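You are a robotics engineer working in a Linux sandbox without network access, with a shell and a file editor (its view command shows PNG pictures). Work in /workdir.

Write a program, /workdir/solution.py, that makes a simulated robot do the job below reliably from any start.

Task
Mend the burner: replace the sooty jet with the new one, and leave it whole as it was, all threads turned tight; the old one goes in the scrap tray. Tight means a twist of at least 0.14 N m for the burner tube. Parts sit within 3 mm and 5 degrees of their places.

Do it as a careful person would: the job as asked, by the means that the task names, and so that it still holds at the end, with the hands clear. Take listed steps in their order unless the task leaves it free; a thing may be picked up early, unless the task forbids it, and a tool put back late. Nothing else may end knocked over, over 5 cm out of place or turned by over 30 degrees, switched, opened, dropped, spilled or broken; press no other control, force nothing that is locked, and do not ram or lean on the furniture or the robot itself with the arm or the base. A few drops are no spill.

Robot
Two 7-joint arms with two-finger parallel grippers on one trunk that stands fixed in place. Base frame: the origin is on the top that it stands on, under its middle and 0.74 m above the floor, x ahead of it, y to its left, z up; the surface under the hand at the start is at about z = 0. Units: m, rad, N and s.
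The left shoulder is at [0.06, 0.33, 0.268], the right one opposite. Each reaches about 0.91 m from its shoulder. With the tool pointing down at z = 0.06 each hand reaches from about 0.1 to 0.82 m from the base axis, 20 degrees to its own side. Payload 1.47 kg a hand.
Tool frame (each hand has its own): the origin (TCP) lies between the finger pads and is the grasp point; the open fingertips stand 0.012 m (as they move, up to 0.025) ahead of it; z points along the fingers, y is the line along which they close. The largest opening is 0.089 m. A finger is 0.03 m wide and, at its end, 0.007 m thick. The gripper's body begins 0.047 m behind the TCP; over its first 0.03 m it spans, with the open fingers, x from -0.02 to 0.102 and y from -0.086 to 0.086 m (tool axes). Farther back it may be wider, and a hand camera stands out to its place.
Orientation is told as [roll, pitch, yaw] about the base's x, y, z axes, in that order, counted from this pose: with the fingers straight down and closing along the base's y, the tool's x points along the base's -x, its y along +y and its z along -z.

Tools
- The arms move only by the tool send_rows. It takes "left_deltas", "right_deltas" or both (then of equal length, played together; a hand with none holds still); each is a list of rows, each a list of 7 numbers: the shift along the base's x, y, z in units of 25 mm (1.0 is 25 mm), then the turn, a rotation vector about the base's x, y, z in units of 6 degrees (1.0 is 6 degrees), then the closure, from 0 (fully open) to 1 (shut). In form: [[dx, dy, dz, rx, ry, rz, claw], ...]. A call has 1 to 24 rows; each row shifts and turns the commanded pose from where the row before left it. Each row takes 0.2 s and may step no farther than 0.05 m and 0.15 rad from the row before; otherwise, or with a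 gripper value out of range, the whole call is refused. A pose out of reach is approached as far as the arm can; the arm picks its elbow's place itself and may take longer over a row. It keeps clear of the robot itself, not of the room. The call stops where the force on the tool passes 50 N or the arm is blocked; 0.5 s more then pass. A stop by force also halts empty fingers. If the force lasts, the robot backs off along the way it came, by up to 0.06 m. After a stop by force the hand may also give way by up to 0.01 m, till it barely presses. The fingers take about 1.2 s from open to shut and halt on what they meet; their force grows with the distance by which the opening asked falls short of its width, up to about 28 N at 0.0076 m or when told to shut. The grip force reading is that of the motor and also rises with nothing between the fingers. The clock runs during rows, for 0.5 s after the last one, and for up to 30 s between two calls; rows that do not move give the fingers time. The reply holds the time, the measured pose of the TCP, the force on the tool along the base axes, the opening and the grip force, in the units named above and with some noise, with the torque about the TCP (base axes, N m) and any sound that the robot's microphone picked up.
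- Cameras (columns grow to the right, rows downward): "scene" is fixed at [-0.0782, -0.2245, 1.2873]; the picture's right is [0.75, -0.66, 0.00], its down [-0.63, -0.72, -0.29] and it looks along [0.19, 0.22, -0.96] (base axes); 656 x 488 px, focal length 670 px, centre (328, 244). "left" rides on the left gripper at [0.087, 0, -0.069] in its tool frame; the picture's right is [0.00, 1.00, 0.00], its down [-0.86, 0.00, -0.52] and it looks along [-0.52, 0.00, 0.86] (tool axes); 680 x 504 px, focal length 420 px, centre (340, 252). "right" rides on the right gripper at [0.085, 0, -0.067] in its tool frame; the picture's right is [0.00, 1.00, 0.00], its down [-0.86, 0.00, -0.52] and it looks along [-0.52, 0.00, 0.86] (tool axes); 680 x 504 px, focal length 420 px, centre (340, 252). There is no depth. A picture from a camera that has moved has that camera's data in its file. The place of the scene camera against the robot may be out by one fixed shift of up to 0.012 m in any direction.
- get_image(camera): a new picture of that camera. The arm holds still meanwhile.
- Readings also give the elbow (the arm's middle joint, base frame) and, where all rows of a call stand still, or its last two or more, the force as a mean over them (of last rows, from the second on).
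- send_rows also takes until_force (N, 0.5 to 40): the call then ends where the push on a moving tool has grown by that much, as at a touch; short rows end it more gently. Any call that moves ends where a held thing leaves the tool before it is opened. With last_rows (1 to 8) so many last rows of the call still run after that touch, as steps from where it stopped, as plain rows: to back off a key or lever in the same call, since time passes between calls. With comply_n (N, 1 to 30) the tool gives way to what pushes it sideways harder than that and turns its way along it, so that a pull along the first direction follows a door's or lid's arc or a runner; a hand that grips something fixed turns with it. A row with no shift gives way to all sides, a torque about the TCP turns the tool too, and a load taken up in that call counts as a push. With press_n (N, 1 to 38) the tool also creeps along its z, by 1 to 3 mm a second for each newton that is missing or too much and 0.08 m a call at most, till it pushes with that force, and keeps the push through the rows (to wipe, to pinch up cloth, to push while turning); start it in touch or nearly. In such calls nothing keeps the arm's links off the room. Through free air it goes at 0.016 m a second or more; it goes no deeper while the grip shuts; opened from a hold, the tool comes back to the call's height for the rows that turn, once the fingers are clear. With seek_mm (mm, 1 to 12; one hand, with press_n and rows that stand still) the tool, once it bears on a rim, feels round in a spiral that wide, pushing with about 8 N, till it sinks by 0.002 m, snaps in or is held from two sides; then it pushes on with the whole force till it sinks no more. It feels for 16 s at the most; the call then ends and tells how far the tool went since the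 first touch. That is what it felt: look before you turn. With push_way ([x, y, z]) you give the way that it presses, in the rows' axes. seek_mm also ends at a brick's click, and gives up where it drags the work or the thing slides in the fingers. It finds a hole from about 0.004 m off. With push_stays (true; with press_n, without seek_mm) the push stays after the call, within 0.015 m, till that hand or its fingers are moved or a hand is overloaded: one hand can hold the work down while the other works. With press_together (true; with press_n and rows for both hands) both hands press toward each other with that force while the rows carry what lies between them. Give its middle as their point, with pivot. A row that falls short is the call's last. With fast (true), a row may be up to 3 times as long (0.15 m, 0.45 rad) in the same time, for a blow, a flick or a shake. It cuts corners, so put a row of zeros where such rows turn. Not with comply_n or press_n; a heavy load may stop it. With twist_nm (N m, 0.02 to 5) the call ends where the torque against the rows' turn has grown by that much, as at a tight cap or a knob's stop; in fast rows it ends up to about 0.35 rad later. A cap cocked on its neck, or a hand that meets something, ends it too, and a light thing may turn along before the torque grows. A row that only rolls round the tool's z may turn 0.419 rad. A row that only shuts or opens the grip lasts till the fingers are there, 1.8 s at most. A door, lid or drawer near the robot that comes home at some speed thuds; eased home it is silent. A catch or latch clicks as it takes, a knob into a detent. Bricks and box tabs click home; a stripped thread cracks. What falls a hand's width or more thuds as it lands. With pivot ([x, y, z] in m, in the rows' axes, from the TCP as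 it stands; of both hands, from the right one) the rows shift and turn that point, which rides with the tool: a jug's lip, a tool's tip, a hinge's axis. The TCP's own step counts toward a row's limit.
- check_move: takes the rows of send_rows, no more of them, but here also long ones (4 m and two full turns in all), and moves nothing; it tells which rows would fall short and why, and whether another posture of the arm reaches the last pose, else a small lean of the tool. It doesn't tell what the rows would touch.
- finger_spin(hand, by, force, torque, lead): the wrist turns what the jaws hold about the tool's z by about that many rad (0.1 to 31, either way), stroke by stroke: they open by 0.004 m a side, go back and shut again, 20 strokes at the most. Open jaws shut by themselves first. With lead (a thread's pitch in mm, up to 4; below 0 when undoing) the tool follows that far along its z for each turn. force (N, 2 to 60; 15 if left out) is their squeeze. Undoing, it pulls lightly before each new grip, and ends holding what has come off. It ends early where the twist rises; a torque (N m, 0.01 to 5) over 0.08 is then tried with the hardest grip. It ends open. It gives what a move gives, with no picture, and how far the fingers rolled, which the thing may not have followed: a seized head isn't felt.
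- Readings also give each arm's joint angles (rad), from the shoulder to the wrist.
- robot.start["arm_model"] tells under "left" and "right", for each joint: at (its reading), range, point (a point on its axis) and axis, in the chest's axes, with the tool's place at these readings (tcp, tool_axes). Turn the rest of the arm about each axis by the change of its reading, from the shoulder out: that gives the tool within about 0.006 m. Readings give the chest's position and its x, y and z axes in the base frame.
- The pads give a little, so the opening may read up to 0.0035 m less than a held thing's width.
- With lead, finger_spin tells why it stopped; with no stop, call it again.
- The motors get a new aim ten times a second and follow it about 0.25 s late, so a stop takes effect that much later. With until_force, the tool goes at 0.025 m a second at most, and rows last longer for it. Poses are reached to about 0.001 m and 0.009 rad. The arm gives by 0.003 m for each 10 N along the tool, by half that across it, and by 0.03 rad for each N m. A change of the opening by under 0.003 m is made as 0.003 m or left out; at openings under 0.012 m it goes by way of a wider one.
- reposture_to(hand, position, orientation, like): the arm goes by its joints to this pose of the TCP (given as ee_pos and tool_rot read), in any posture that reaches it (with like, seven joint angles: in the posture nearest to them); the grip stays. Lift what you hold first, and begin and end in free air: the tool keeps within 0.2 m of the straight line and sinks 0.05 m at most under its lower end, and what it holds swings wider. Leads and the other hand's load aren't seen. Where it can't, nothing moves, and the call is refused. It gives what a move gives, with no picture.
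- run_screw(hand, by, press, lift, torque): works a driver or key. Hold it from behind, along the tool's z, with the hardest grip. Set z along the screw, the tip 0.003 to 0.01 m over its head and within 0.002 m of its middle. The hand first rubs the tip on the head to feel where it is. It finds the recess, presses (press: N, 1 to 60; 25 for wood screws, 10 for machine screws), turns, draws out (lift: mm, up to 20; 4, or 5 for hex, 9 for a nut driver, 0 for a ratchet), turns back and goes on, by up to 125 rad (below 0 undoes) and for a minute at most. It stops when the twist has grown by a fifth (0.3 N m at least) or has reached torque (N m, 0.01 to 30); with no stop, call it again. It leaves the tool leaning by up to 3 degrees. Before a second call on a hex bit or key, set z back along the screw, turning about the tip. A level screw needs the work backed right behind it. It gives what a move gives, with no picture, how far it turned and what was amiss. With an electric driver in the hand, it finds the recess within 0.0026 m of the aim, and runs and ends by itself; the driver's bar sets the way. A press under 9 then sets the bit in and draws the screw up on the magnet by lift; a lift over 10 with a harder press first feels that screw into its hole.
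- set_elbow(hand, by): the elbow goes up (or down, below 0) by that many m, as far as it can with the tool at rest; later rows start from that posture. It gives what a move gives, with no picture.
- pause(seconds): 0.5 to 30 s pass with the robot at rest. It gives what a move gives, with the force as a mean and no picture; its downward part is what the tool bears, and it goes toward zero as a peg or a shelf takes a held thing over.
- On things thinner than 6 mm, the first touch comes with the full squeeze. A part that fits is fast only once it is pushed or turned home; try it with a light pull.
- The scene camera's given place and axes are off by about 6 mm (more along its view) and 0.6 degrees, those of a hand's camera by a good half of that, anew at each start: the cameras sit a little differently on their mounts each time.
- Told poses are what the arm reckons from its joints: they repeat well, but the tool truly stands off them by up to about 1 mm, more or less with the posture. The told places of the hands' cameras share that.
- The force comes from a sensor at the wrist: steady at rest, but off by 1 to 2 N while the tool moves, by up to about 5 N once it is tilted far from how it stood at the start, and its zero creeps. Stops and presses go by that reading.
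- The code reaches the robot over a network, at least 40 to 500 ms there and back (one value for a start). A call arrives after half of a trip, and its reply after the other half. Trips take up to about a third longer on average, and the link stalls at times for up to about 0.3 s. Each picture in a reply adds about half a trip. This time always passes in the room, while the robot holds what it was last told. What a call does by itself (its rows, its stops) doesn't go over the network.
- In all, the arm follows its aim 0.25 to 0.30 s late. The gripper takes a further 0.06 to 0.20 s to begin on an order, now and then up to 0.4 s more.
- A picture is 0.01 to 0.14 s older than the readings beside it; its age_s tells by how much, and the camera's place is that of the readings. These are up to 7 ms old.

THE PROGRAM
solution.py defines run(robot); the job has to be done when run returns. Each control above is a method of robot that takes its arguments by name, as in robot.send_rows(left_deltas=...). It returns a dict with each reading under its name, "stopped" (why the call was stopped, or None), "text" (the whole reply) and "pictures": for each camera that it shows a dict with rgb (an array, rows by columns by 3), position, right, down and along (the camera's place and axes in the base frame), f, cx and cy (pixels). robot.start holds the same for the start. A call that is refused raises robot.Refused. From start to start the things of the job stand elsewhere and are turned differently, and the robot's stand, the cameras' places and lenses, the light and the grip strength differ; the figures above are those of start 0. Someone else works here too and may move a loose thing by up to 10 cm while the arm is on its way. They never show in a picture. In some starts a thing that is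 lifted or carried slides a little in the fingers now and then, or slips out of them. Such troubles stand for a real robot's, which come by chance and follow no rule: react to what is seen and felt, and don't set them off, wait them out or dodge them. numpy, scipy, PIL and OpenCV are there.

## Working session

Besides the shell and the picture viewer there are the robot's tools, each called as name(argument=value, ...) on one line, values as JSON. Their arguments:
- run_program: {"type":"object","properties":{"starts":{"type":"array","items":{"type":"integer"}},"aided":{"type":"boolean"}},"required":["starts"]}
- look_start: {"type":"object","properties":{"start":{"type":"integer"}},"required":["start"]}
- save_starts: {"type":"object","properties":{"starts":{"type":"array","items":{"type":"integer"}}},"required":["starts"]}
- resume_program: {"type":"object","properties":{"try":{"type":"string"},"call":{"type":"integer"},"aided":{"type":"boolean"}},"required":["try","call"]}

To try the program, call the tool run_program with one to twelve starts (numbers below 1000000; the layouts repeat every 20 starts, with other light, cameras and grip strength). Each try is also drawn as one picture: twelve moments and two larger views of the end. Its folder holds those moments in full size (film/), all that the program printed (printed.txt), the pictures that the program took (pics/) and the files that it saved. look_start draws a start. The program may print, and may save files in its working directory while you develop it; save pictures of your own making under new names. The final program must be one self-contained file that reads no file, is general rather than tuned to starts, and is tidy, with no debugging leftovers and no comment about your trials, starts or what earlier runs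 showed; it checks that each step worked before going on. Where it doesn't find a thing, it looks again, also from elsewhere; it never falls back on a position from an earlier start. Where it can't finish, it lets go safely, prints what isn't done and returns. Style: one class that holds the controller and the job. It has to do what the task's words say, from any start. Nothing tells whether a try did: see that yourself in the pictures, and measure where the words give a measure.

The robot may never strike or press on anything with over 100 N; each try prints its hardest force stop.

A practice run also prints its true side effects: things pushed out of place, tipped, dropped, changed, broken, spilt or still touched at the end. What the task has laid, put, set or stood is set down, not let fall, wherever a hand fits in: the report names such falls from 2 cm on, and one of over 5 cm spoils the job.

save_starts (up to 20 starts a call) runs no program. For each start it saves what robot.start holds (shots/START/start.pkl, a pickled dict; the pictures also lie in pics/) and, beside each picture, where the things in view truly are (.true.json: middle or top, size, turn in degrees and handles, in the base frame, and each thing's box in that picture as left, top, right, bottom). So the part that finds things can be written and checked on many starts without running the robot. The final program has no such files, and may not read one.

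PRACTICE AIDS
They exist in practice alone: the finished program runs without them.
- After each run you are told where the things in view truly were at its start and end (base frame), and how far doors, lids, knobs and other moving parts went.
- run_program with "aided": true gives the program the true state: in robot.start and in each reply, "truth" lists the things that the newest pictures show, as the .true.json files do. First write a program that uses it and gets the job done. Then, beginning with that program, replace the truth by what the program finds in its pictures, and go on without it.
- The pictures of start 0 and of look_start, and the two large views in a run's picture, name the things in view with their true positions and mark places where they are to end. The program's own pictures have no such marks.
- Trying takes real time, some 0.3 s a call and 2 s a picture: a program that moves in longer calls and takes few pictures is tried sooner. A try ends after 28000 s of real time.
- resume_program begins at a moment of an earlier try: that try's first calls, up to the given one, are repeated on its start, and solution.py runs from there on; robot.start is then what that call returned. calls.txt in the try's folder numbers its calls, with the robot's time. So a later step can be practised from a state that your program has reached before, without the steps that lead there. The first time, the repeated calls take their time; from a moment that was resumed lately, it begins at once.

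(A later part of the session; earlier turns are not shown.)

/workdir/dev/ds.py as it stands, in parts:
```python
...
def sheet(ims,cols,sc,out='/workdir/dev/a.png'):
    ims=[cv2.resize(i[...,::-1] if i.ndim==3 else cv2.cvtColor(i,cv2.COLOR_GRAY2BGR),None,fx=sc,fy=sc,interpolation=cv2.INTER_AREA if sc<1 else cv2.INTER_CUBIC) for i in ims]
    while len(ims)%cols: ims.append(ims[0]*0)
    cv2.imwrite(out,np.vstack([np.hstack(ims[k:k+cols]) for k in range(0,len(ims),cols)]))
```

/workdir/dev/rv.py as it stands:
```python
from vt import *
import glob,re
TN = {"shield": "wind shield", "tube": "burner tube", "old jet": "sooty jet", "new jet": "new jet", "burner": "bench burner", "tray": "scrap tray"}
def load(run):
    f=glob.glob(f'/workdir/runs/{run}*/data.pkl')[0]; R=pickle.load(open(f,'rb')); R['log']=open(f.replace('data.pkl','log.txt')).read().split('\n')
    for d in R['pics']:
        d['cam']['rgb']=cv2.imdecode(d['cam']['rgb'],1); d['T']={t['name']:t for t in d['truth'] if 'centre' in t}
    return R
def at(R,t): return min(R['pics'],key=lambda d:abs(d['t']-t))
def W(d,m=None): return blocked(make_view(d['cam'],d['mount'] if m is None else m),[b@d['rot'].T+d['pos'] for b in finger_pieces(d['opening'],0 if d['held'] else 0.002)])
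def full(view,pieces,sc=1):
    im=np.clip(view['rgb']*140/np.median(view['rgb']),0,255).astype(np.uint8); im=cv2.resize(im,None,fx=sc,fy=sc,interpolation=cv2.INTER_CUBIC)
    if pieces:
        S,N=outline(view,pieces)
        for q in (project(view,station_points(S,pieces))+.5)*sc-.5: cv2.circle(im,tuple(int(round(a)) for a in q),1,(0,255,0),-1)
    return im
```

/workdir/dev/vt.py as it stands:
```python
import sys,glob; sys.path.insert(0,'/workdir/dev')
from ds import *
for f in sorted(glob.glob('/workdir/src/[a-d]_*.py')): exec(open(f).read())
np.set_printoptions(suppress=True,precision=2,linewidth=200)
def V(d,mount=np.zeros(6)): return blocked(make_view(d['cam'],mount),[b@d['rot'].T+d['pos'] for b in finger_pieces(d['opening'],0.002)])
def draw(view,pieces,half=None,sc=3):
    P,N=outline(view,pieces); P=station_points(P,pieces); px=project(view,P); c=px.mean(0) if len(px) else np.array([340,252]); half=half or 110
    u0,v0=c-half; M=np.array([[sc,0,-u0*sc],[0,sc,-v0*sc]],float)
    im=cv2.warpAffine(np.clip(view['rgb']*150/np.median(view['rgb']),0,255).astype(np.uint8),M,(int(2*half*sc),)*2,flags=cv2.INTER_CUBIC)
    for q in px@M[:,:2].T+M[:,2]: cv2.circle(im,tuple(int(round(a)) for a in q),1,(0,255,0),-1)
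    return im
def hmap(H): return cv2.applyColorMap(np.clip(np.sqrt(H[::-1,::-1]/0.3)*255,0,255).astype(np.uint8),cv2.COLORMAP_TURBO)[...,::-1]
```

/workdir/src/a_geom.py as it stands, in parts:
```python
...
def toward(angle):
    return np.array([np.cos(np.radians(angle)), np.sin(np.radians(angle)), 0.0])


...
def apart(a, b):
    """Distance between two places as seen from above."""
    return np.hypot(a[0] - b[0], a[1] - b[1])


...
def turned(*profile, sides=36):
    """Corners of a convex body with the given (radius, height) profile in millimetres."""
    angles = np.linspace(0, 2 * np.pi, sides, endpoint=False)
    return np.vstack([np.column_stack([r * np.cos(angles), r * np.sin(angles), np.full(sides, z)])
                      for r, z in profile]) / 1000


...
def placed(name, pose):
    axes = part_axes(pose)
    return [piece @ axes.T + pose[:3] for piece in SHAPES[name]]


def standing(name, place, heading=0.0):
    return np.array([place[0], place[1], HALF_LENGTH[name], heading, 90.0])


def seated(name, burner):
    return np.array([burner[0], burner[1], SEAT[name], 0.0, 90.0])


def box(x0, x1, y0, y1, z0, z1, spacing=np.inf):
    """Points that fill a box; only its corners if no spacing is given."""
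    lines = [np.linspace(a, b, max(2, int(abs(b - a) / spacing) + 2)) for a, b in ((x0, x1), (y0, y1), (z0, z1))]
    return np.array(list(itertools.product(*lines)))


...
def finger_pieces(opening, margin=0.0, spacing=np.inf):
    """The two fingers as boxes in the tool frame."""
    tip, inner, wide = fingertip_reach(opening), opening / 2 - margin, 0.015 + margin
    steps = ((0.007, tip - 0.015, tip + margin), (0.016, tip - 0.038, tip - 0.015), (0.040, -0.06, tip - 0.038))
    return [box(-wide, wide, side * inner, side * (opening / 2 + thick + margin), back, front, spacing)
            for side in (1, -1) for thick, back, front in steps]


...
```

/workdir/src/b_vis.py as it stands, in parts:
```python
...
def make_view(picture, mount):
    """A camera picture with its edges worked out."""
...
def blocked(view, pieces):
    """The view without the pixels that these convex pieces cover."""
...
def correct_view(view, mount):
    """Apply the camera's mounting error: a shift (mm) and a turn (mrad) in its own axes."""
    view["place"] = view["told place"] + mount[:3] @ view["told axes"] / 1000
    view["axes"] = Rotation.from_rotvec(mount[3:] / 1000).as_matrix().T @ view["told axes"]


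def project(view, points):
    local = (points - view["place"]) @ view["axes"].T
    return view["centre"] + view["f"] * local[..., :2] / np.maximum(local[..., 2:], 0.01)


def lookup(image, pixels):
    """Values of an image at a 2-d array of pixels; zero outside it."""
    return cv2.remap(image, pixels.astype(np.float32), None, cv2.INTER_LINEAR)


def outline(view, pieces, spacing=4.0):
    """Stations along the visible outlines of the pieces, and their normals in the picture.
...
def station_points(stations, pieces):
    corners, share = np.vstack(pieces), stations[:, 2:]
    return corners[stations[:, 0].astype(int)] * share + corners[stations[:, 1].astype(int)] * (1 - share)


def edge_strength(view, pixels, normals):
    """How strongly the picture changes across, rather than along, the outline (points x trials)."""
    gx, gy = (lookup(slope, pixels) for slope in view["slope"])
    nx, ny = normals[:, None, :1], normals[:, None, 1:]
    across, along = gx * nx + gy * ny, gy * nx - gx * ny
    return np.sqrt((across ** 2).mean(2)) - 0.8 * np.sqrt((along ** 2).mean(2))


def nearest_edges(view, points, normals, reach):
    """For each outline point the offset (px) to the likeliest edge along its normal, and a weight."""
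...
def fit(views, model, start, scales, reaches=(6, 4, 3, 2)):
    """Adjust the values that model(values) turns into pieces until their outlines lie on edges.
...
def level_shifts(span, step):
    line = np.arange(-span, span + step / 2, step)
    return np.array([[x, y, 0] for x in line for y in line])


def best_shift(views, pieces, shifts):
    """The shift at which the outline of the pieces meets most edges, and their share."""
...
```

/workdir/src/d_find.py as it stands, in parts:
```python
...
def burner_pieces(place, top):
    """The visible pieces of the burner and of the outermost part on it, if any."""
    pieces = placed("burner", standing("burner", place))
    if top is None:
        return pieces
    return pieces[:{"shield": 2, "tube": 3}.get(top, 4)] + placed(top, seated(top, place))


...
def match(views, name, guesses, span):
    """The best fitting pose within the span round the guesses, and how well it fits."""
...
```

View /workdir/dev/a.png

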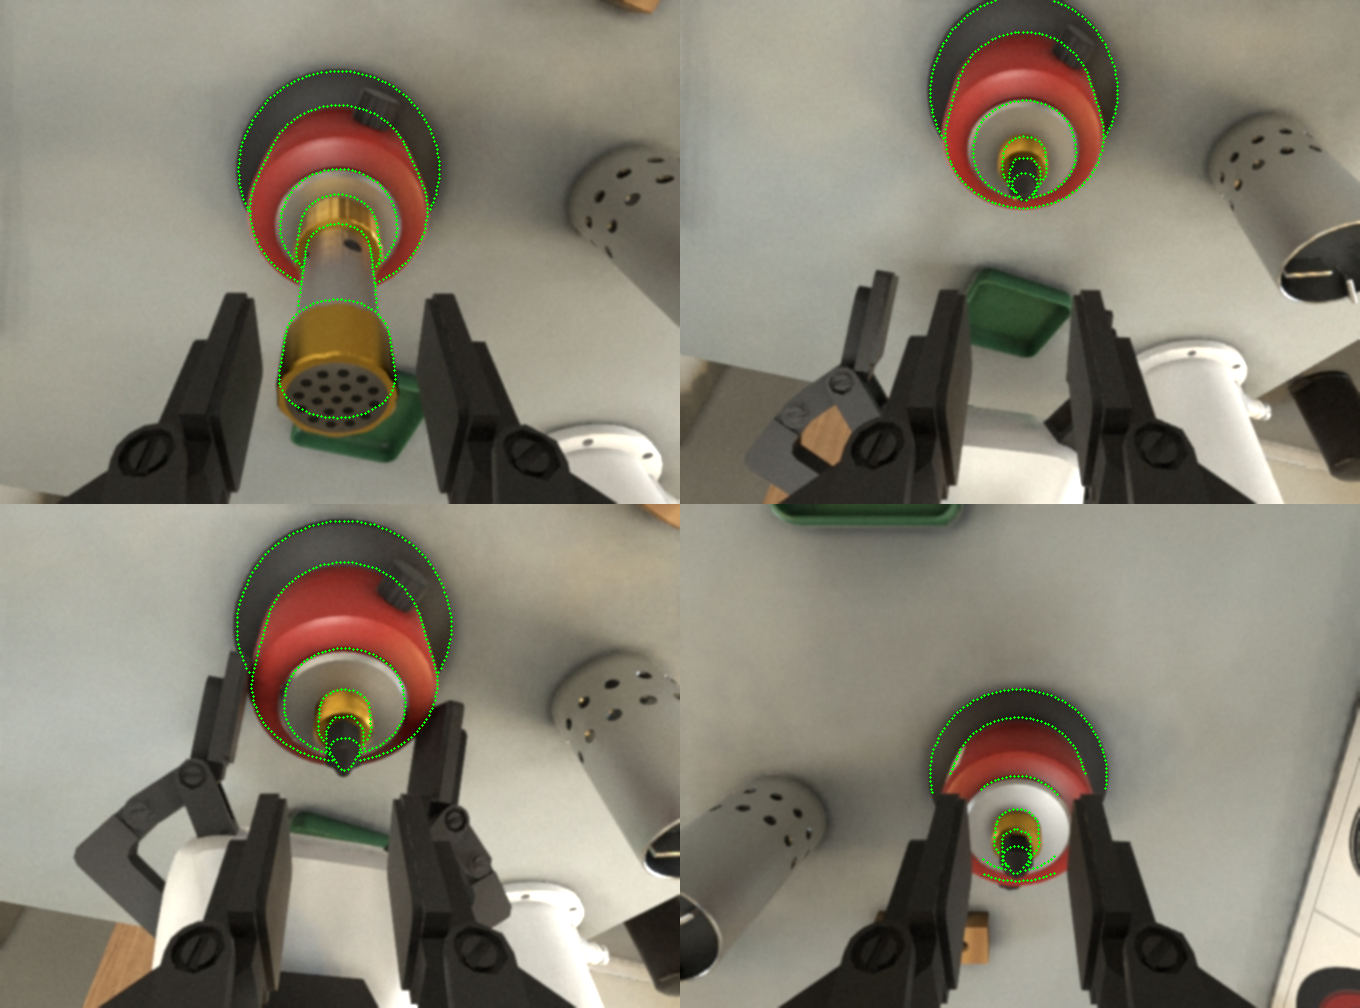

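```bash
cd /workdir/dev; cat > t2.py <<'E'
from rv import *
R=load('031'); D=ds('030'); X=pickle.load(open('X030.pkl','rb'))
print(type(X), list(X.items())[0] if isinstance(X,dict) else X[0])
for s,L in D.items(): print(s,len(L),[k for k in L[0] if k not in('cam','T','truth')], [round(d['pos'][2],2) for d in L])
E
python t2.py | cut -c1-400
```

```text
<class 'dict'> (101, (array([ 0.33,  0.04,  0.04,  0.  , 90.  ]), array([-2.88,  2.53,  0.55,  8.62, -5.72,  2.01])))
101 14 ['tag', 'pos', 'rot', 'opening'] [np.float64(0.33), np.float64(0.33), np.float64(0.33), np.float64(0.33), np.float64(0.33), np.float64(0.2), np.float64(0.27), np.float64(0.2), np.float64(0.27), np.float64(0.14), np.float64(0.24), np.float64(0.15), np.float64(0.2), np.float64(0.17)]
102 14 ['tag', 'pos', 'rot', 'opening'] [np.float64(0.33), np.float64(0.33), np.float64(0.33), np.float64(0.33), np.float64(0.33), np.float64(0.2), np.float64(0.27), np.float64(0.2), np.float64(0.27), np.float64(0.14), np.float64(0.24), np.float64(0.15), np.float64(0.2), np.float64(0.17)]
104 14 ['tag', 'pos', 'rot', 'opening'] [np.float64(0.33), np.float64(0.33), np.float64(0.33), np.float64(0.33), np.float64(0.33), np.float64(0.2), np.float64(0.27), np.float64(0.2), np.float64(0.27), np.float64(0.13), np.float64(0.23), np.float64(0.15), np.float64(0.2), np.float64(0.17)]
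106 14 ['tag', 'pos', 'rot', 'opening'] [np.float64(0.33), np.float64(0.33), np.float64(0.33), np.float64(0.33), np.float64(0.33), np.float64(0.2), np.float64(0.27), np.float64(0.2), np.float64(0.27), np.float64(0.13), np.float64(0.24), np.float64(0.15), np.float64(0.2), np.float64(0.17)]
109 14 ['tag', 'pos', 'rot', 'opening'] [np.float64(0.33), np.float64(0.33), np.float64(0.33), np.float64(0.33), np.float64(0.33), np.float64(0.2), np.float64(0.27), np.float64(0.2), np.float64(0.27), np.float64(0.13), np.float64(0.23), np.float64(0.15), np.float64(0.2), np.float64(0.17)]
110 14 ['tag', 'pos', 'rot', 'opening'] [np.float64(0.33), np.float64(0.33), np.float64(0.33), np.float64(0.33), np.float64(0.33), np.float64(0.2), np.float64(0.27), np.float64(0.2), np.float64(0.27), np.float64(0.14), np.float64(0.23), np.float64(0.15), np.float64(0.2), np.float64(0.17)]
113 14 ['tag', 'pos', 'rot', 'opening'] [np.float64(0.33), np.float64(0.33), np.float64(0.33), np.float64(0.33), np.float64(0.33), np.float64(0.2), np.float64(0.27), np.float64(0.2), np.float64(0.27), np.float64(0.13), np.float64(0.23), np.float64(0.15), np.float64(0.2), np.float64(0.17)]
118 14 ['tag', 'pos', 'rot', 'opening'] [np.float64(0.33), np.float64(0.33), np.float64(0.33), np.float64(0.33), np.float64(0.33), np.float64(0.2), np.float64(0.27), np.float64(0.2), np.float64(0.27), np.float64(0.14), np.float64(0.23), np.float64(0.15), np.float64(0.2), np.float64(0.17)]
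```

```bash
cd /workdir/dev; cat > t2.py <<'E'
from rv import *
R=load('031'); D=ds('030'); X=pickle.load(open('X030.pkl','rb'))
def agree(view,pieces,lo,sat,tol):
    S,N=outline(view,pieces)
    if len(S)<30: return np.nan
    P=station_points(S,pieces); steps=np.arange(-4,4.5,1.0)
    st=edge_strength(view,project(view,P)[:,None]+steps[:,None]*N[:,None],N)
    inner=st[:,np.abs(steps)<=tol].max(1); outer=st[:,np.abs(steps)>=tol+1].max(1)
    edge=st[:,[list(steps).index(-tol-1),list(steps).index(tol+1)]].max(1)
    return (np.clip((inner-lo)/sat,0,1)*(inner>edge)).mean()
rng=np.random.default_rng(0)
cases=[]
for d in R['pics'][7:]:
    if 'bench burner' in d['T'] and d['pos'][2]<0.3: cases.append((W(d),np.array(d['T']['bench burner']['centre']),d['fitted'][-1],116))
cases=cases[:45]
for s,L in D.items():
    for d in L[5:9]:
        if 'bench burner' in d['T']: cases.append((V(d,X[s][1]),np.array(d['T']['bench burner']['centre']),'shield',s))
res={}
for v,c,top,s in cases:
    n={'shield':2,'tube':3}.get(top,4)
    for kind in ('true','off','off'):
        a=rng.uniform(0,360); p=c+(0 if kind=='true' else rng.uniform(.014,.05))*toward(a)
        pose=standing('burner',p)
        sh,_=best_shift([v],burner_pieces(pose,top),level_shifts(.008,.001))
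        pose,q=fit([v],lambda x:burner_pieces(x,top),pose+[*sh,0,0],[.003,.003,0,0,0])
        if kind=='off' and apart(pose,c)<.003: continue
        pc=burner_pieces(pose,top); vb=blocked(v,pc[n:])
        res.setdefault((top,kind),[]).append([q,agree(v,pc,.005,.01,1),agree(vb,pc[:n],.005,.01,1),agree(vb,pc[:n],.008,.015,1),agree(vb,pc[:n],.008,.03,1)])
for k,r in sorted(res.items()):
    r=np.array(r); print(k,len(r),'min',np.nanmin(r,0),'med',np.nanmedian(r,0),'max',np.nanmax(r,0))
E
time python t2.py | cut -c1-400
```

```text
('old jet', 'off') 43 min [0.   0.01 0.01 0.   0.  ] med [0.09 0.18 0.19 0.16 0.14] max [0.29 0.35 0.4  0.39 0.38]
('old jet', 'true') 23 min [0.   0.3  0.32 0.32 0.32] med [0.38 0.5  0.52 0.51 0.51] max [0.84 0.95 0.95 0.92 0.9 ]
('shield', 'off') 70 min [0.04 0.07 0.02 0.01 0.  ] med [0.13 0.19 0.16 0.11 0.09] max [0.25 0.37 0.46 0.42 0.38]
('shield', 'true') 36 min [0.6  0.66 0.77 0.77 0.77] med [0.68 0.73 0.87 0.86 0.86] max [0.83 0.82 0.99 0.99 0.99]
('tube', 'off') 36 min [0.04 0.09 0.06 0.03 0.02] med [0.12 0.19 0.21 0.16 0.13] max [0.25 0.33 0.33 0.27 0.23]
('tube', 'true') 18 min [0.35 0.41 0.34 0.34 0.34] med [0.44 0.52 0.5  0.5  0.5 ] max [0.66 0.78 0.78 0.78 0.76]
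real	0m13.387s
user	0m11.917s
sys	0m1.655s
```

```bash
cd /workdir/dev; cat > t3.py <<'E'
from rv import *
R=load('031')
P=[d for d in R['pics'] if 'bench burner' in d['T']][:60]
print(P[-1]['mount'])
sel=[at(R,t) for t in (26,29,33,41,61,77,104,287.8,293.7,326.4,357.9,388.8,392.8)]
sel=[d for d in sel if 'bench burner' in d['T']]
vs=[W(d) for d in sel]
def PC(d):
    c=np.array(d['T']['bench burner']['centre']); top=d['fitted'][-1]; pc=burner_pieces(c,top)
    return pc[:3] if top=='tube' else pc[:4] if top=='old jet' else pc
m=sel[-1]['mount'].copy()
for reach in (5,4,3,2,2):
    T=[]
    for v,d in zip(vs,sel):
        correct_view(v,m); pc=PC(d); 
        vb=blocked(v,burner_pieces(np.array(d['T']['bench burner']['centre']),d['fitted'][-1])[len(pc):])
        S,N=outline(vb,pc); p=station_points(S,pc); o,w=nearest_edges(v,p,N,reach); T.append((v,p,N,(project(v,p)*N).sum(1)+o,w,o,S,pc))
    def f(x):
        r=[]
        for v,p,N,g,w,*_ in T: correct_view(v,x); r.append(w*((project(v,p)*N).sum(1)-g))
        return np.concatenate(r)
    m=least_squares(f,m,loss='soft_l1',f_scale=.7).x
    print(m,[round((t[4]*np.exp(-(t[5]/1.5)**2)).mean(),2) for t in T])
# residual per piece
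for k in range(4):
    o=[];
    for v,p,N,g,w,off,S,pc in T[4:]:
        if k<len(pc):
            f0=np.cumsum([0]+[len(x) for x in pc]); s=(S[:,0]>=f0[k])&(S[:,0]<f0[k+1])
            dist=(p-v['place'])@v['axes'][2]
            o+=[(round(z*1000),a*dd/v['f']*1000,ww) for z,a,dd,ww in zip(p[s,2],off[s],dist[s],w[s])]
    o=np.array(o)
    for z in np.unique(o[:,0]//4*4):
        s=(o[:,0]//4*4==z)
        if s.sum()>15: print(k,z,s.sum(),'w',o[s,2].mean().round(2),'off mm',np.median(o[s&(o[:,2]>.3),1]).round(2))
E
time python t3.py | cut -c1-300 | sed 's/np.float64//g'
```

```text
[-0.11  4.03 -1.98 -2.77 -0.11 -6.08]
[-0.68  4.37 -0.72 -1.    4.01 -8.1 ] [(0.58), (0.53), (0.57), (0.25), (0.49), (0.33), (0.45), (0.49), (0.33), (0.36), (0.37), (0.32), (0.42)]
[-0.54  4.66 -0.06  0.61  3.84 -8.13] [(0.62), (0.58), (0.57), (0.3), (0.59), (0.42), (0.47), (0.54), (0.4), (0.41), (0.43), (0.39), (0.47)]
[-0.25  4.75  0.59  1.53  2.73 -7.6 ] [(0.66), (0.57), (0.57), (0.31), (0.64), (0.48), (0.47), (0.55), (0.45), (0.42), (0.44), (0.41), (0.51)]
[-0.12  4.56  1.02  1.14  2.23 -6.82] [(0.68), (0.57), (0.56), (0.33), (0.68), (0.54), (0.49), (0.57), (0.48), (0.45), (0.45), (0.41), (0.52)]
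[ 0.02  4.62  1.46  2.02  1.7  -6.64] [(0.66), (0.6), (0.53), (0.34), (0.71), (0.57), (0.52), (0.6), (0.5), (0.48), (0.45), (0.41), (0.53)]
0 0.0 414 w 0.99 off mm 0.01
0 8.0 328 w 0.93 off mm 0.28
1 8.0 380 w 0.57 off mm -0.56
1 20.0 16 w 1.0 off mm 0.27
1 52.0 366 w 0.78 off mm 0.33
2 56.0 269 w 0.99 off mm -0.04
2 64.0 228 w 0.64 off mm 0.52
3 64.0 104 w 0.9 off mm 0.03
3 72.0 16 w 0.81 off mm 0.44
3 76.0 57 w 0.61 off mm 0.53
real	0m2.739s
user	0m2.881s
sys	0m0.384s
```

```bash
cd /workdir/dev; cat >> t3.py <<'E'
ims=[]
for k in (8,10):
    v,p,N,g,w,off,S,pc=T[k]; correct_view(v,m)
    px=project(v,p); c=px.mean(0); half=125; sc=3
    u0,v0=c-half; M=np.array([[sc,0,-u0*sc],[0,sc,-v0*sc]],float)
    im=cv2.warpAffine(np.clip(v['rgb']*150/np.median(v['rgb']),0,255).astype(np.uint8),M,(int(2*half*sc),)*2,flags=cv2.INTER_CUBIC)
    o,w=nearest_edges(v,p,N,4)
    for q,n,a,b in zip(px,N,o,w):
        cv2.circle(im,tuple(int(round(x)) for x in q@M[:,:2].T+M[:,2]),1,(0,255,0),-1)
        if b>.3: cv2.circle(im,tuple(int(round(x)) for x in (q+n*a)@M[:,:2].T+M[:,2]),1,(0,255,255),-1)
    ims.append(im)
sheet(ims,2,1)
E
python t3.py >/dev/null
```

```text
(no output)
```

View /workdir/dev/a.png

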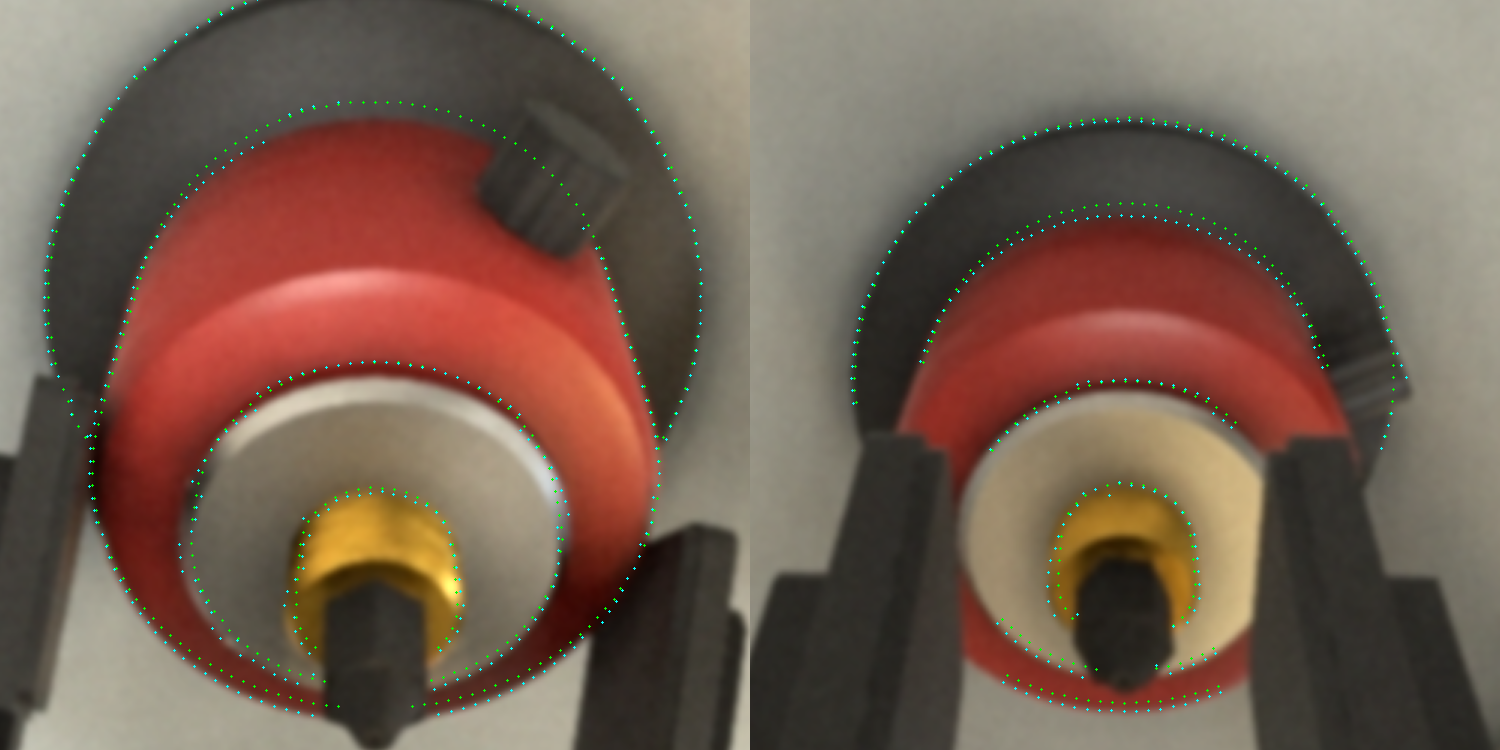

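```bash
cd /workdir/dev; cat > t4.py <<'E'
from rv import *
import sys
runs=sys.argv[1:]
D=ds('030'); X=pickle.load(open('X030.pkl','rb'))
items=[]; M=[]
for r in runs:
    R=load(r); P=[d for d in R['pics'] if 'bench burner' in d['T'] and not d['held'] and d['fitted']]
    cnt={}
    for d in P:
        c=np.array(d['T']['bench burner']['centre']); top=d['fitted'][-1]
        v=W(d); px=project(v,c)
        if np.linalg.norm(c-v['place'])<0.36 and 40<px[0]<640 and 40<px[1]<400 and cnt.get(top,0)<12:
            cnt[top]=cnt.get(top,0)+1; items.append((len(M),v,c,top))
    M.append(P[-1]['mount'].copy())
for s,L in D.items():
    for d in L[5:9]:
        if 'bench burner' in d['T']: items.append((len(M),V(d,X[s][1]),np.array(d['T']['bench burner']['centre']),'shield'))
    M.append(X[s][1].copy())
M=np.array(M); M0=M.copy()
names='rf zf rb zb0 zb1 rt rc zc0 zc1 rn zn rs'.split()
p0=np.array([52.5,9,38.5,13,55,33,23.5,59,64,10.5,76,27.4]); p=p0.copy()
def PC(p,c,top):
    rf,zf,rb,zb0,zb1,rt,rc,zc0,zc1,rn,zn,rs=p
    pc=[turned((rf,0),(rf,zf)),turned((rb,zb0),(rb,zb1),(rt,58)),turned((rc,zc0),(rc,zc1)),turned((rn,64),(rn,zn))]
    o=c*[1,1,0]
    if top=='shield': return [x+o for x in pc[:2]+[turned((rs,58),(rs,160))]],[]
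    n=3 if top=='tube' else 4
    occ=placed(top,seated(top,c))
    return [x+o for x in pc[:n]],occ+[x+[0,0,.005] for x in occ]
def strongest(view,points,normals,reach):
    steps=np.arange(-reach-1,reach+1.5,1.0); st=edge_strength(view,project(view,points)[:,None]+steps[:,None]*normals[:,None],normals)
    b,h,a=st[:,:-2],st[:,1:-1],st[:,2:]; m=np.where((h>=b)&(h>a),h,0); k=m.argmax(1); r=np.arange(len(k))
    bend=(b-2*h+a)[r,k]; return steps[1:-1][k]+np.clip(.5*(b-a)[r,k]/np.minimum(bend,-1e-6),-.5,.5),np.clip((m[r,k]-.008)/.03,0,1)
for reach in (5,4,4,3,3,2,2):
    T=[]
    for i,v,c,top in items:
        correct_view(v,M[i]); pc,occ=PC(p,c,top); S,N=outline(blocked(v,occ),pc)
        pts=station_points(S,pc); o,w=strongest(v,pts,N,reach); T.append((i,v,c,top,S,N,(project(v,pts)*N).sum(1)+o,w,o))
    def f(x):
        r=[]; pp=x[:len(p)]; mm=x[len(p):].reshape(-1,6); cache={}
        for i,v,c,top,S,N,g,w,o in T:
            if top not in cache: cache[top]=PC(pp,np.zeros(3),top)[0]
            correct_view(v,mm[i]); r.append(w*((project(v,station_points(S,cache[top])+c*[1,1,0])*N).sum(1)-g))
        return np.concatenate(r+[(pp-p0)/3,(mm/[3,3,3,6,6,6]).ravel()])
    x=least_squares(f,np.r_[p,M.ravel()],loss='soft_l1',f_scale=.7,max_nfev=4).x; p=x[:len(p)]; M=x[len(p):].reshape(-1,6)
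    print({t:round(float(np.mean([(e[7]*np.exp(-(e[8]/1.5)**2)).mean() for e in T if e[3]==t])),2) for t in set(e[3] for e in T)},dict(zip(names,p.round(1).tolist())))
print(np.c_[M0,M])
E
time python t4.py 031 | cut -c1-300
```

```text
{'tube': 0.4, 'shield': 0.49, 'old jet': 0.42} {'rf': 51.7, 'zf': 14.3, 'rb': 38.3, 'zb0': 19.2, 'zb1': 56.2, 'rt': 33.0, 'rc': 24.0, 'zc0': 63.2, 'zc1': 67.0, 'rn': 10.1, 'zn': 78.3, 'rs': 26.9}
{'tube': 0.62, 'shield': 0.54, 'old jet': 0.55} {'rf': 51.4, 'zf': 15.0, 'rb': 38.0, 'zb0': 19.5, 'zb1': 57.4, 'rt': 33.0, 'rc': 24.9, 'zc0': 65.1, 'zc1': 66.4, 'rn': 10.1, 'zn': 81.0, 'rs': 26.4}
{'tube': 0.66, 'shield': 0.55, 'old jet': 0.62} {'rf': 51.4, 'zf': 15.4, 'rb': 38.1, 'zb0': 19.9, 'zb1': 57.4, 'rt': 33.0, 'rc': 24.8, 'zc0': 65.4, 'zc1': 66.6, 'rn': 10.1, 'zn': 80.5, 'rs': 26.3}
{'tube': 0.67, 'shield': 0.56, 'old jet': 0.62} {'rf': 51.5, 'zf': 15.3, 'rb': 38.1, 'zb0': 19.9, 'zb1': 57.3, 'rt': 33.0, 'rc': 24.9, 'zc0': 65.5, 'zc1': 66.4, 'rn': 10.2, 'zn': 80.0, 'rs': 26.4}
{'tube': 0.67, 'shield': 0.57, 'old jet': 0.62} {'rf': 51.4, 'zf': 15.3, 'rb': 38.1, 'zb0': 19.9, 'zb1': 57.3, 'rt': 33.0, 'rc': 24.9, 'zc0': 65.5, 'zc1': 66.5, 'rn': 10.3, 'zn': 79.8, 'rs': 26.3}
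{'tube': 0.67, 'shield': 0.59, 'old jet': 0.63} {'rf': 51.5, 'zf': 14.9, 'rb': 38.1, 'zb0': 19.3, 'zb1': 57.1, 'rt': 33.0, 'rc': 25.1, 'zc0': 65.4, 'zc1': 65.9, 'rn': 10.3, 'zn': 79.3, 'rs': 26.4}
{'tube': 0.68, 'shield': 0.59, 'old jet': 0.64} {'rf': 51.6, 'zf': 14.3, 'rb': 38.2, 'zb0': 18.8, 'zb1': 56.6, 'rt': 33.0, 'rc': 25.1, 'zc0': 64.9, 'zc1': 65.4, 'rn': 10.3, 'zn': 78.8, 'rs': 26.5}
[[ -0.11   4.03  -1.98  -2.77  -0.11  -6.08   0.39   4.42   1.79  -3.37  -0.38  -0.92]
 [ -2.88   2.53   0.55   8.62  -5.72   2.01  -3.63   4.5    2.05  13.55  -2.46   1.27]
 [  2.76   2.45  -2.44  -0.36   3.55  -2.45   2.86   3.34  -1.53   0.17   1.96   2.89]
 [  2.6    3.19  -1.09  -3.53   5.    -2.08   3.39   4.81   2.06   1.53  -0.5    9.56]
 [ -1.92   3.73   0.96  -3.08  -7.05  -0.18  10.14   3.39   1.88  -7.82 -82.63 126.51]
 [ -1.78   1.47   1.68  -0.57  -1.48  -1.14   1.42   2.3    2.61  -0.4  -21.37  34.94]
 [  4.27   1.03  -6.77  -2.35  -1.52   4.99   3.29   1.9   -6.09  -2.38   3.29   0.3 ]
 [ -1.5    3.11 -11.08   4.77   2.11  -0.31  -3.06   4.74 -10.84   6.81  10.74 -12.33]
 [  1.58   2.37  -3.18   0.73   2.1    7.5    0.62   1.96  -2.25  -2.92   7.64   2.04]]
real	0m14.547s
user	0m16.771s
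sys	0m1.477s
```

```bash
cd /workdir/dev; cat > t5.py <<'E'
from rv import *
D=ds('030'); X=pickle.load(open('X030.pkl','rb'))
ims=[]
for s,L in list(D.items())[:8]:
    d=L[1]; v=make_view(d['cam'],np.zeros(6)); im=np.clip(v['rgb']*1.6*140/np.median(v['rgb']),0,255).astype(np.uint8)
    sc=2; im=cv2.resize(im,None,fx=sc,fy=sc,interpolation=cv2.INTER_CUBIC)
    for m,col in ((np.zeros(6),(255,0,0)),(X[s][1],(0,255,0))):
        correct_view(v,m)
        for b in finger_pieces(d['opening'])[::3]:
            px=(project(v,b@d['rot'].T+d['pos'])+.5)*sc-.5
            cv2.polylines(im,[cv2.convexHull(px.astype(np.int32))],True,col,1)
    ims.append(np.hstack([im[560:860,160:440],im[560:860,920:1200]]))
sheet(ims,2,1); print(d['opening'])
E
python t5.py
```

```text
0.0888
```

View /workdir/dev/a.png

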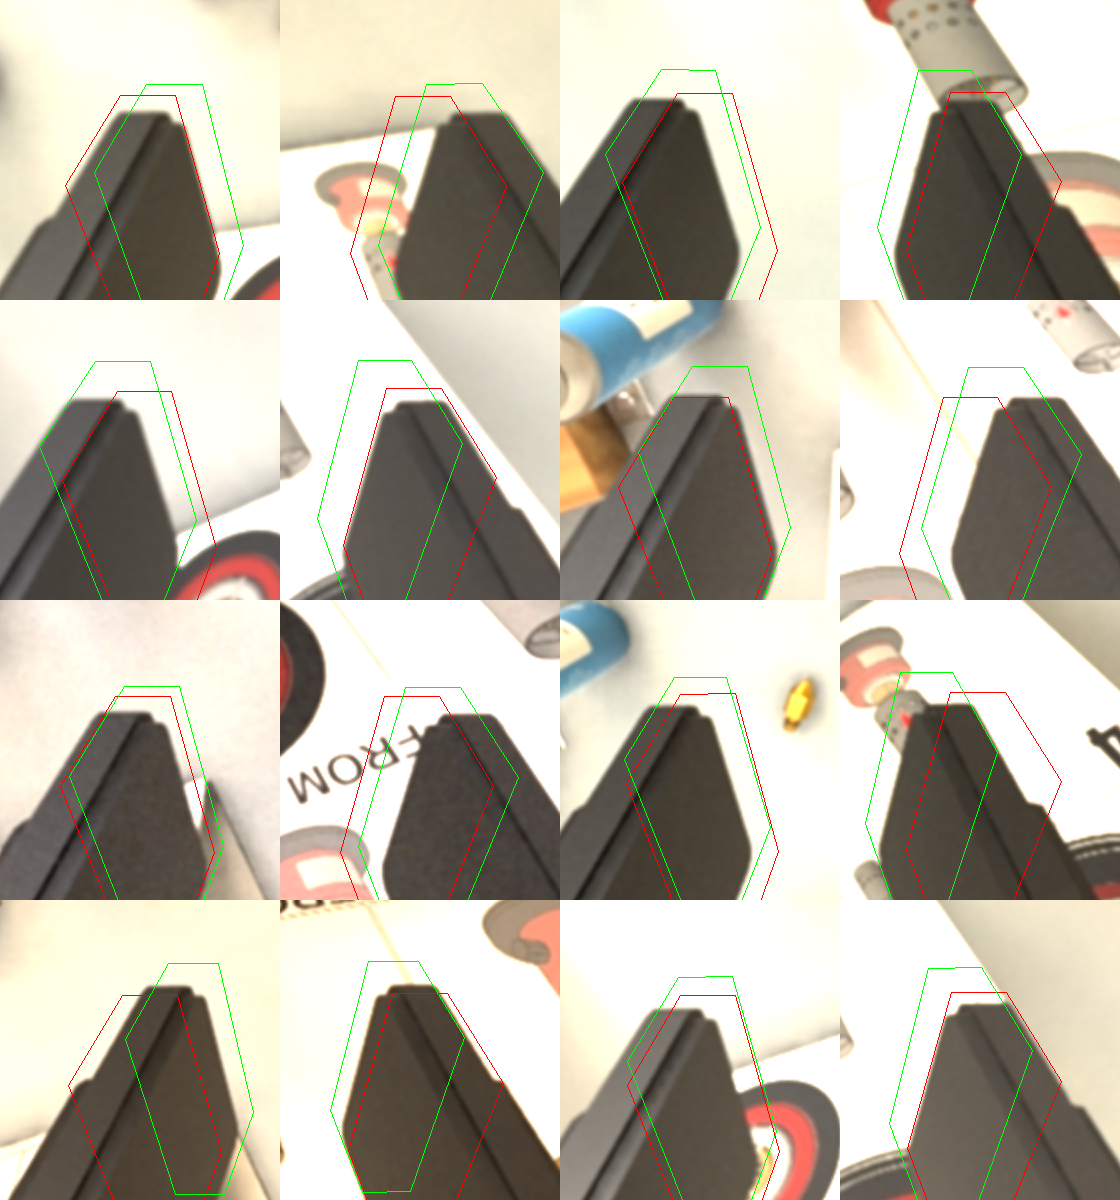

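```bash
cd /workdir/dev; cat > t6.py <<'E'
from rv import *
D=ds('030'); X=pickle.load(open('X030.pkl','rb'))
for s,L in D.items():
    out=[]
    for d in L[5:]:
        if 'new jet' not in d['T']: continue
        t=d['T']['new jet']; c=np.array(t['centre']); v=V(d,X[s][1]); dist=np.linalg.norm(c-v['place']); px=project(v,c)
        if dist>0.27 or not(30<px[0]<650 and 30<px[1]<470) or not v['open'][int(px[1]),int(px[0])]: continue
        g=[np.r_[c,t['yaw']+a,0] for a in (0,90,180,270)]
        p,q=match([v],'new jet',g,0.004)
        e=(p[:3]-c)*1000; f=v['axes'][1]*[1,1,0]; f/=np.linalg.norm(f)
        out.append(f"d{dist*1000:.0f} dn{e@f:+.1f} rt{e@v['axes'][0]:+.1f} q{q:.2f}")
    print(s,c[2],' | '.join(out))
E
python t6.py
```

```text
101 0.006 d235 dn+0.9 rt+1.6 q0.42 | d269 dn+0.1 rt+0.5 q0.35
102 0.006 d232 dn+0.4 rt-2.0 q0.38 | d266 dn+2.4 rt-0.1 q0.45
104 0.006 
106 0.006 
109 0.006 d245 dn+1.7 rt-0.1 q0.47 | d256 dn+1.1 rt-0.8 q0.43
110 0.006 
113 0.006 d263 dn+0.7 rt+1.4 q0.34
118 0.006 
```

```bash
cd /workdir/dev; cat > t7.py <<'E'
from rv import *
D=ds('030'); X=pickle.load(open('X030.pkl','rb'))
R=load('031'); D[116]=R['pics'][:10]; X[116]=(None,R['pics'][-1]['mount'])
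print([ (t['name'],t.get('size'),t['centre'][2]) for t in D[101][1]['T'].values()])
sift=cv2.SIFT_create(contrastThreshold=0.02); bf=cv2.BFMatcher()
def ground(v,px,z=0.0):
    ray=np.c_[(px-v['centre'])/v['f'],np.ones(len(px))]@v['axes']; return v['place']+ray*((z-v['place'][2])/ray[:,2])[:,None]
out={}
for s,L in D.items():
    vs=[V(d,X[s][1]) for d in L]; F=[]
    for v in vs:
        px=project(v,np.stack(np.meshgrid(np.arange(0,.8,.0008),np.arange(-.4,.6,.0008),[0.0],indexing='ij'),-1)[:,:,0])
        im=lookup(np.clip(v['rgb'].mean(2)*130/np.median(v['rgb']),0,255).astype(np.uint8),px); ok=cv2.erode(lookup(v['open'],px),np.ones((15,15)))
        k,de=sift.detectAndCompute(im,ok); g=np.array([[p.pt[1]*.0008,p.pt[0]*.0008-.4,0] for p in k]).reshape(-1,3)
        F.append((g,project(v,g),de))
    pairs=[]
    for i,j in itertools.combinations(range(len(vs)),2):
        if len(F[i][0])<5 or len(F[j][0])<5: continue
        m=[a for a,b in bf.knnMatch(F[i][2],F[j][2],k=2) if a.distance<.7*b.distance and np.linalg.norm(F[i][0][a.queryIdx]-F[j][0][a.trainIdx])<.008]
        if len(m)>=8: pairs.append((i,j,F[i][1][[a.queryIdx for a in m]],F[j][1][[a.trainIdx for a in m]]))
    def f(x):
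        for v in vs: correct_view(v,x[:6])
        return np.concatenate([((ground(vs[i],a,ZL)-ground(vs[j],b,ZL))[:,:2]*1000).ravel() for i,j,a,b in pairs]+[x[:6]/[3,3,3,6,6,6]])
    ZL=0.001
    r=least_squares(f,X[s][1],loss='cauchy',f_scale=.5); out[s]=r.x
    print(s,len(pairs),sum(len(p[2]) for p in pairs),'res',np.median(np.abs(f(X[s][1]))).round(2),np.median(np.abs(r.fun)).round(2),X[s][1],r.x)
pickle.dump(out,open('M030.pkl','wb'))
E
time python t7.py
```

```text
[('wind shield', [0.055, 0.055, 0.102], 0.109), ('new jet', [0.012, 0.014, 0.03], 0.006), ('burner tube', [0.032, 0.032, 0.08], 0.104), ('bench burner', [0.104, 0.104, 0.076], 0.038), ('burner leaflet', [0.42, 0.193, 0.265], 0.133), ('scrap tray', [0.085, 0.085, 0.018], 0.009), ('small gas can', [0.039, 0.039, 0.14], 0.07)]
101 15 236 res 2.11 0.89 [-2.88  2.53  0.55  8.62 -5.72  2.01] [-6.65 -8.99  9.99 -9.93 -2.14  9.2 ]
102 13 199 res 2.28 1.06 [ 2.76  2.45 -2.44 -0.36  3.55 -2.45] [  3.54  -6.68  10.49 -10.19  -2.42   5.38]
104 13 181 res 2.7 1.0 [ 2.6   3.19 -1.09 -3.53  5.   -2.08] [  5.72 -11.22   8.58 -30.07  -7.17  -1.8 ]
106 15 218 res 3.03 1.08 [-1.92  3.73  0.96 -3.08 -7.05 -0.18] [ -0.95  -6.06  17.28 -13.61 -12.25  16.  ]
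109 15 261 res 2.07 1.15 [-1.78  1.47  1.68 -0.57 -1.48 -1.14] [  0.2   -9.24  12.48 -17.2   -5.76  -5.08]
110 14 248 res 2.23 0.96 [ 4.27  1.03 -6.77 -2.35 -1.52  4.99] [  6.72  -6.27   7.24 -11.89  -9.27   8.23]
113 15 245 res 2.04 1.07 [ -1.5    3.11 -11.08   4.77   2.11  -0.31] [ 0.59 -5.45 -0.7  -7.96 -6.51 -2.95]
118 16 242 res 2.07 1.21 [ 1.58  2.37 -3.18  0.73  2.1   7.5 ] [  2.98 -12.13   6.8  -25.01  -2.87   7.71]
116 4 50 res 1.69 0.58 [-0.11  4.03 -1.98 -2.77 -0.11 -6.08] [  3.11  -5.43  22.   -15.25  -8.24  -4.1 ]
real	0m39.642s
user	0m39.899s
sys	0m5.403s
```

```bash
cd /workdir/dev; cat > t7.py <<'E'
from rv import *
D=ds('030'); X=pickle.load(open('X030.pkl','rb'))
R=load('031'); D[116]=R['pics'][:10]+R['pics'][14:23]; X[116]=(None,R['pics'][-1]['mount'])
sift=cv2.SIFT_create(contrastThreshold=0.02,enable_precise_upscale=True); bf=cv2.BFMatcher()
def rays(v,px):
    r=np.c_[(px-v['centre'])/v['f'],np.ones(len(px))]@v['axes']; return r/np.linalg.norm(r,axis=1)[:,None]
def miss(u,w,a,b):
    n=np.cross(rays(u,a),rays(w,b)); return n@(w['place']-u['place'])/np.linalg.norm(n,axis=1)*1000
out={}
for s,L in D.items():
    vs=[V(d,X[s][1]) for d in L]; F=[]
    for v,d in zip(vs,L):
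        im=cv2.cvtColor(d['cam']['rgb'],cv2.COLOR_RGB2GRAY); k,de=sift.detectAndCompute(im,cv2.erode(v['open'],np.ones((21,21))))
        F.append((np.array([p.pt for p in k]),de))
    pairs=[]
    for i,j in itertools.combinations(range(len(vs)),2):
        if len(F[i][0])<5 or len(F[j][0])<5 or np.linalg.norm(vs[i]['place']-vs[j]['place'])<.03: continue
        m=[a for a,b in bf.knnMatch(F[i][1],F[j][1],k=2) if a.distance<.7*b.distance]
        if len(m)<8: continue
        a,b=F[i][0][[x.queryIdx for x in m]],F[j][0][[x.trainIdx for x in m]]; ok=np.abs(miss(vs[i],vs[j],a,b))<6
        if ok.sum()>=8: pairs.append((i,j,a[ok],b[ok]))
    def f(x):
        for v in vs: correct_view(v,x[:6])
        return np.concatenate([miss(vs[i],vs[j],a,b) for i,j,a,b in pairs]+[x[:6]/[3,3,3,6,6,6]/2])
    r=least_squares(f,X[s][1],loss='cauchy',f_scale=.5); out[s]=r.x
    sd=np.sqrt(np.diag(np.linalg.inv(r.jac.T@r.jac)))*.5
    print(s,len(pairs),sum(len(p[2]) for p in pairs),'res',np.median(np.abs(f(X[s][1]))).round(2),np.median(np.abs(r.fun)).round(2),X[s][1].round(1),r.x.round(1),sd.round(1))
pickle.dump(out,open('M030.pkl','wb'))
E
time python t7.py
```

```text
101 38 923 res 0.61 0.36 [-2.9  2.5  0.5  8.6 -5.7  2. ] [-3.5  1.2  4.3  6.6 -3.8  1.1] [0.1 0.2 0.3 0.5 0.3 0.4]
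102 47 1188 res 0.53 0.34 [ 2.8  2.4 -2.4 -0.4  3.5 -2.4] [ 3.   1.8  0.8 -0.1  3.2 -2.7] [0.1 0.2 0.2 0.4 0.4 0.4]
104 43 1065 res 0.62 0.39 [ 2.6  3.2 -1.1 -3.5  5.  -2.1] [ 2.4  0.2  4.  -7.7  6.4 -2. ] [0.1 0.3 0.3 0.5 0.3 0.3]
106 41 979 res 0.63 0.43 [-1.9  3.7  1.  -3.1 -7.  -0.2] [-2.   0.7  6.3 -7.2 -5.8 -0.2] [0.1 0.3 0.3 0.6 0.4 0.4]
109 33 552 res 0.65 0.42 [-1.8  1.5  1.7 -0.6 -1.5 -1.1] [-1.3 -0.3  6.4 -2.  -2.4 -1.6] [0.2 0.3 0.4 0.7 0.6 0.6]
110 30 496 res 0.54 0.41 [ 4.3  1.  -6.8 -2.4 -1.5  5. ] [ 4.5 -1.1 -2.8 -5.5 -2.   5.2] [0.2 0.4 0.5 0.8 0.5 0.6]
113 35 961 res 0.36 0.29 [ -1.5   3.1 -11.1   4.8   2.1  -0.3] [-0.4  1.2 -7.8  1.9 -1.3 -1.7] [0.1 0.2 0.3 0.4 0.5 0.5]
118 49 1240 res 0.66 0.38 [ 1.6  2.4 -3.2  0.7  2.1  7.5] [ 2.4 -0.2  1.2 -3.4  1.5  5.2] [0.1 0.2 0.3 0.5 0.3 0.3]
116 28 448 res 0.87 0.69 [-0.1  4.  -2.  -2.8 -0.1 -6.1] [ 0.2  3.3  3.5 -3.4  0.2 -4.3] [0.3 0.6 1.4 0.9 0.7 0.4]
real	0m14.500s
user	0m17.807s
sys	0m1.109s
```

```bash
cd /workdir/dev; cat > t8.py <<'E'
from rv import *
D=ds('030'); M=pickle.load(open('M030.pkl','rb'))
R=load('031'); D[116]=R['pics'][:7]
def tips(p):
    w,tip,a,t=np.array(p)/1000
    return [box(-w,w,s*(0.0444+a),s*(0.0444+t),tip-0.015,tip) for s in (1,-1)]
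p0=[15,12,0,7]; ims=[]; P=[]
for s,L in D.items():
    d=L[0]; cam=dict(d['cam']); cam['rgb']=np.median([x['cam']['rgb'] for x in L[:7]],axis=0)
    v=make_view(cam,M[s]); W_=lambda p:[b@d['rot'].T+d['pos'] for b in tips(p)]
    def model(x): return [b+d['rot']@[0,x[4]/1000,0] for b in W_(x[:4])]
    p,q=fit([v],model,p0+[0],[2,2,2,2,2],(10,8,6,4,3,2,2)); P.append(p)
    print(s,p.round(2),round(q,2))
    im=full(v,model(p),2); ims.append(np.hstack([im[560:860,160:440],im[560:860,920:1200]]))
print(np.mean(P,0),np.std(P,0))
sheet(ims[:6],2,1)
E
python t8.py
```

```text
101 [14.56 10.21  0.    7.63 -0.61] 0.59
102 [14.65  8.37  0.03  7.63  0.8 ] 0.61
104 [14.75 11.02  0.36  7.98  0.59] 0.6
106 [14.76 11.59  0.35  8.07  1.38] 0.61
109 [14.84 11.54  0.54  8.32  1.08] 0.61
110 [14.63 10.14 -0.1   7.5   0.09] 0.6
113 [14.73 10.1   0.14  7.81 -0.23] 0.59
118 [14.76 10.19  0.36  8.05  0.9 ] 0.61
116 [14.82 10.41  0.61  8.36  0.87] 0.6
[14.72 10.4   0.25  7.93  0.54] [0.09 0.91 0.23 0.29 0.62]
```

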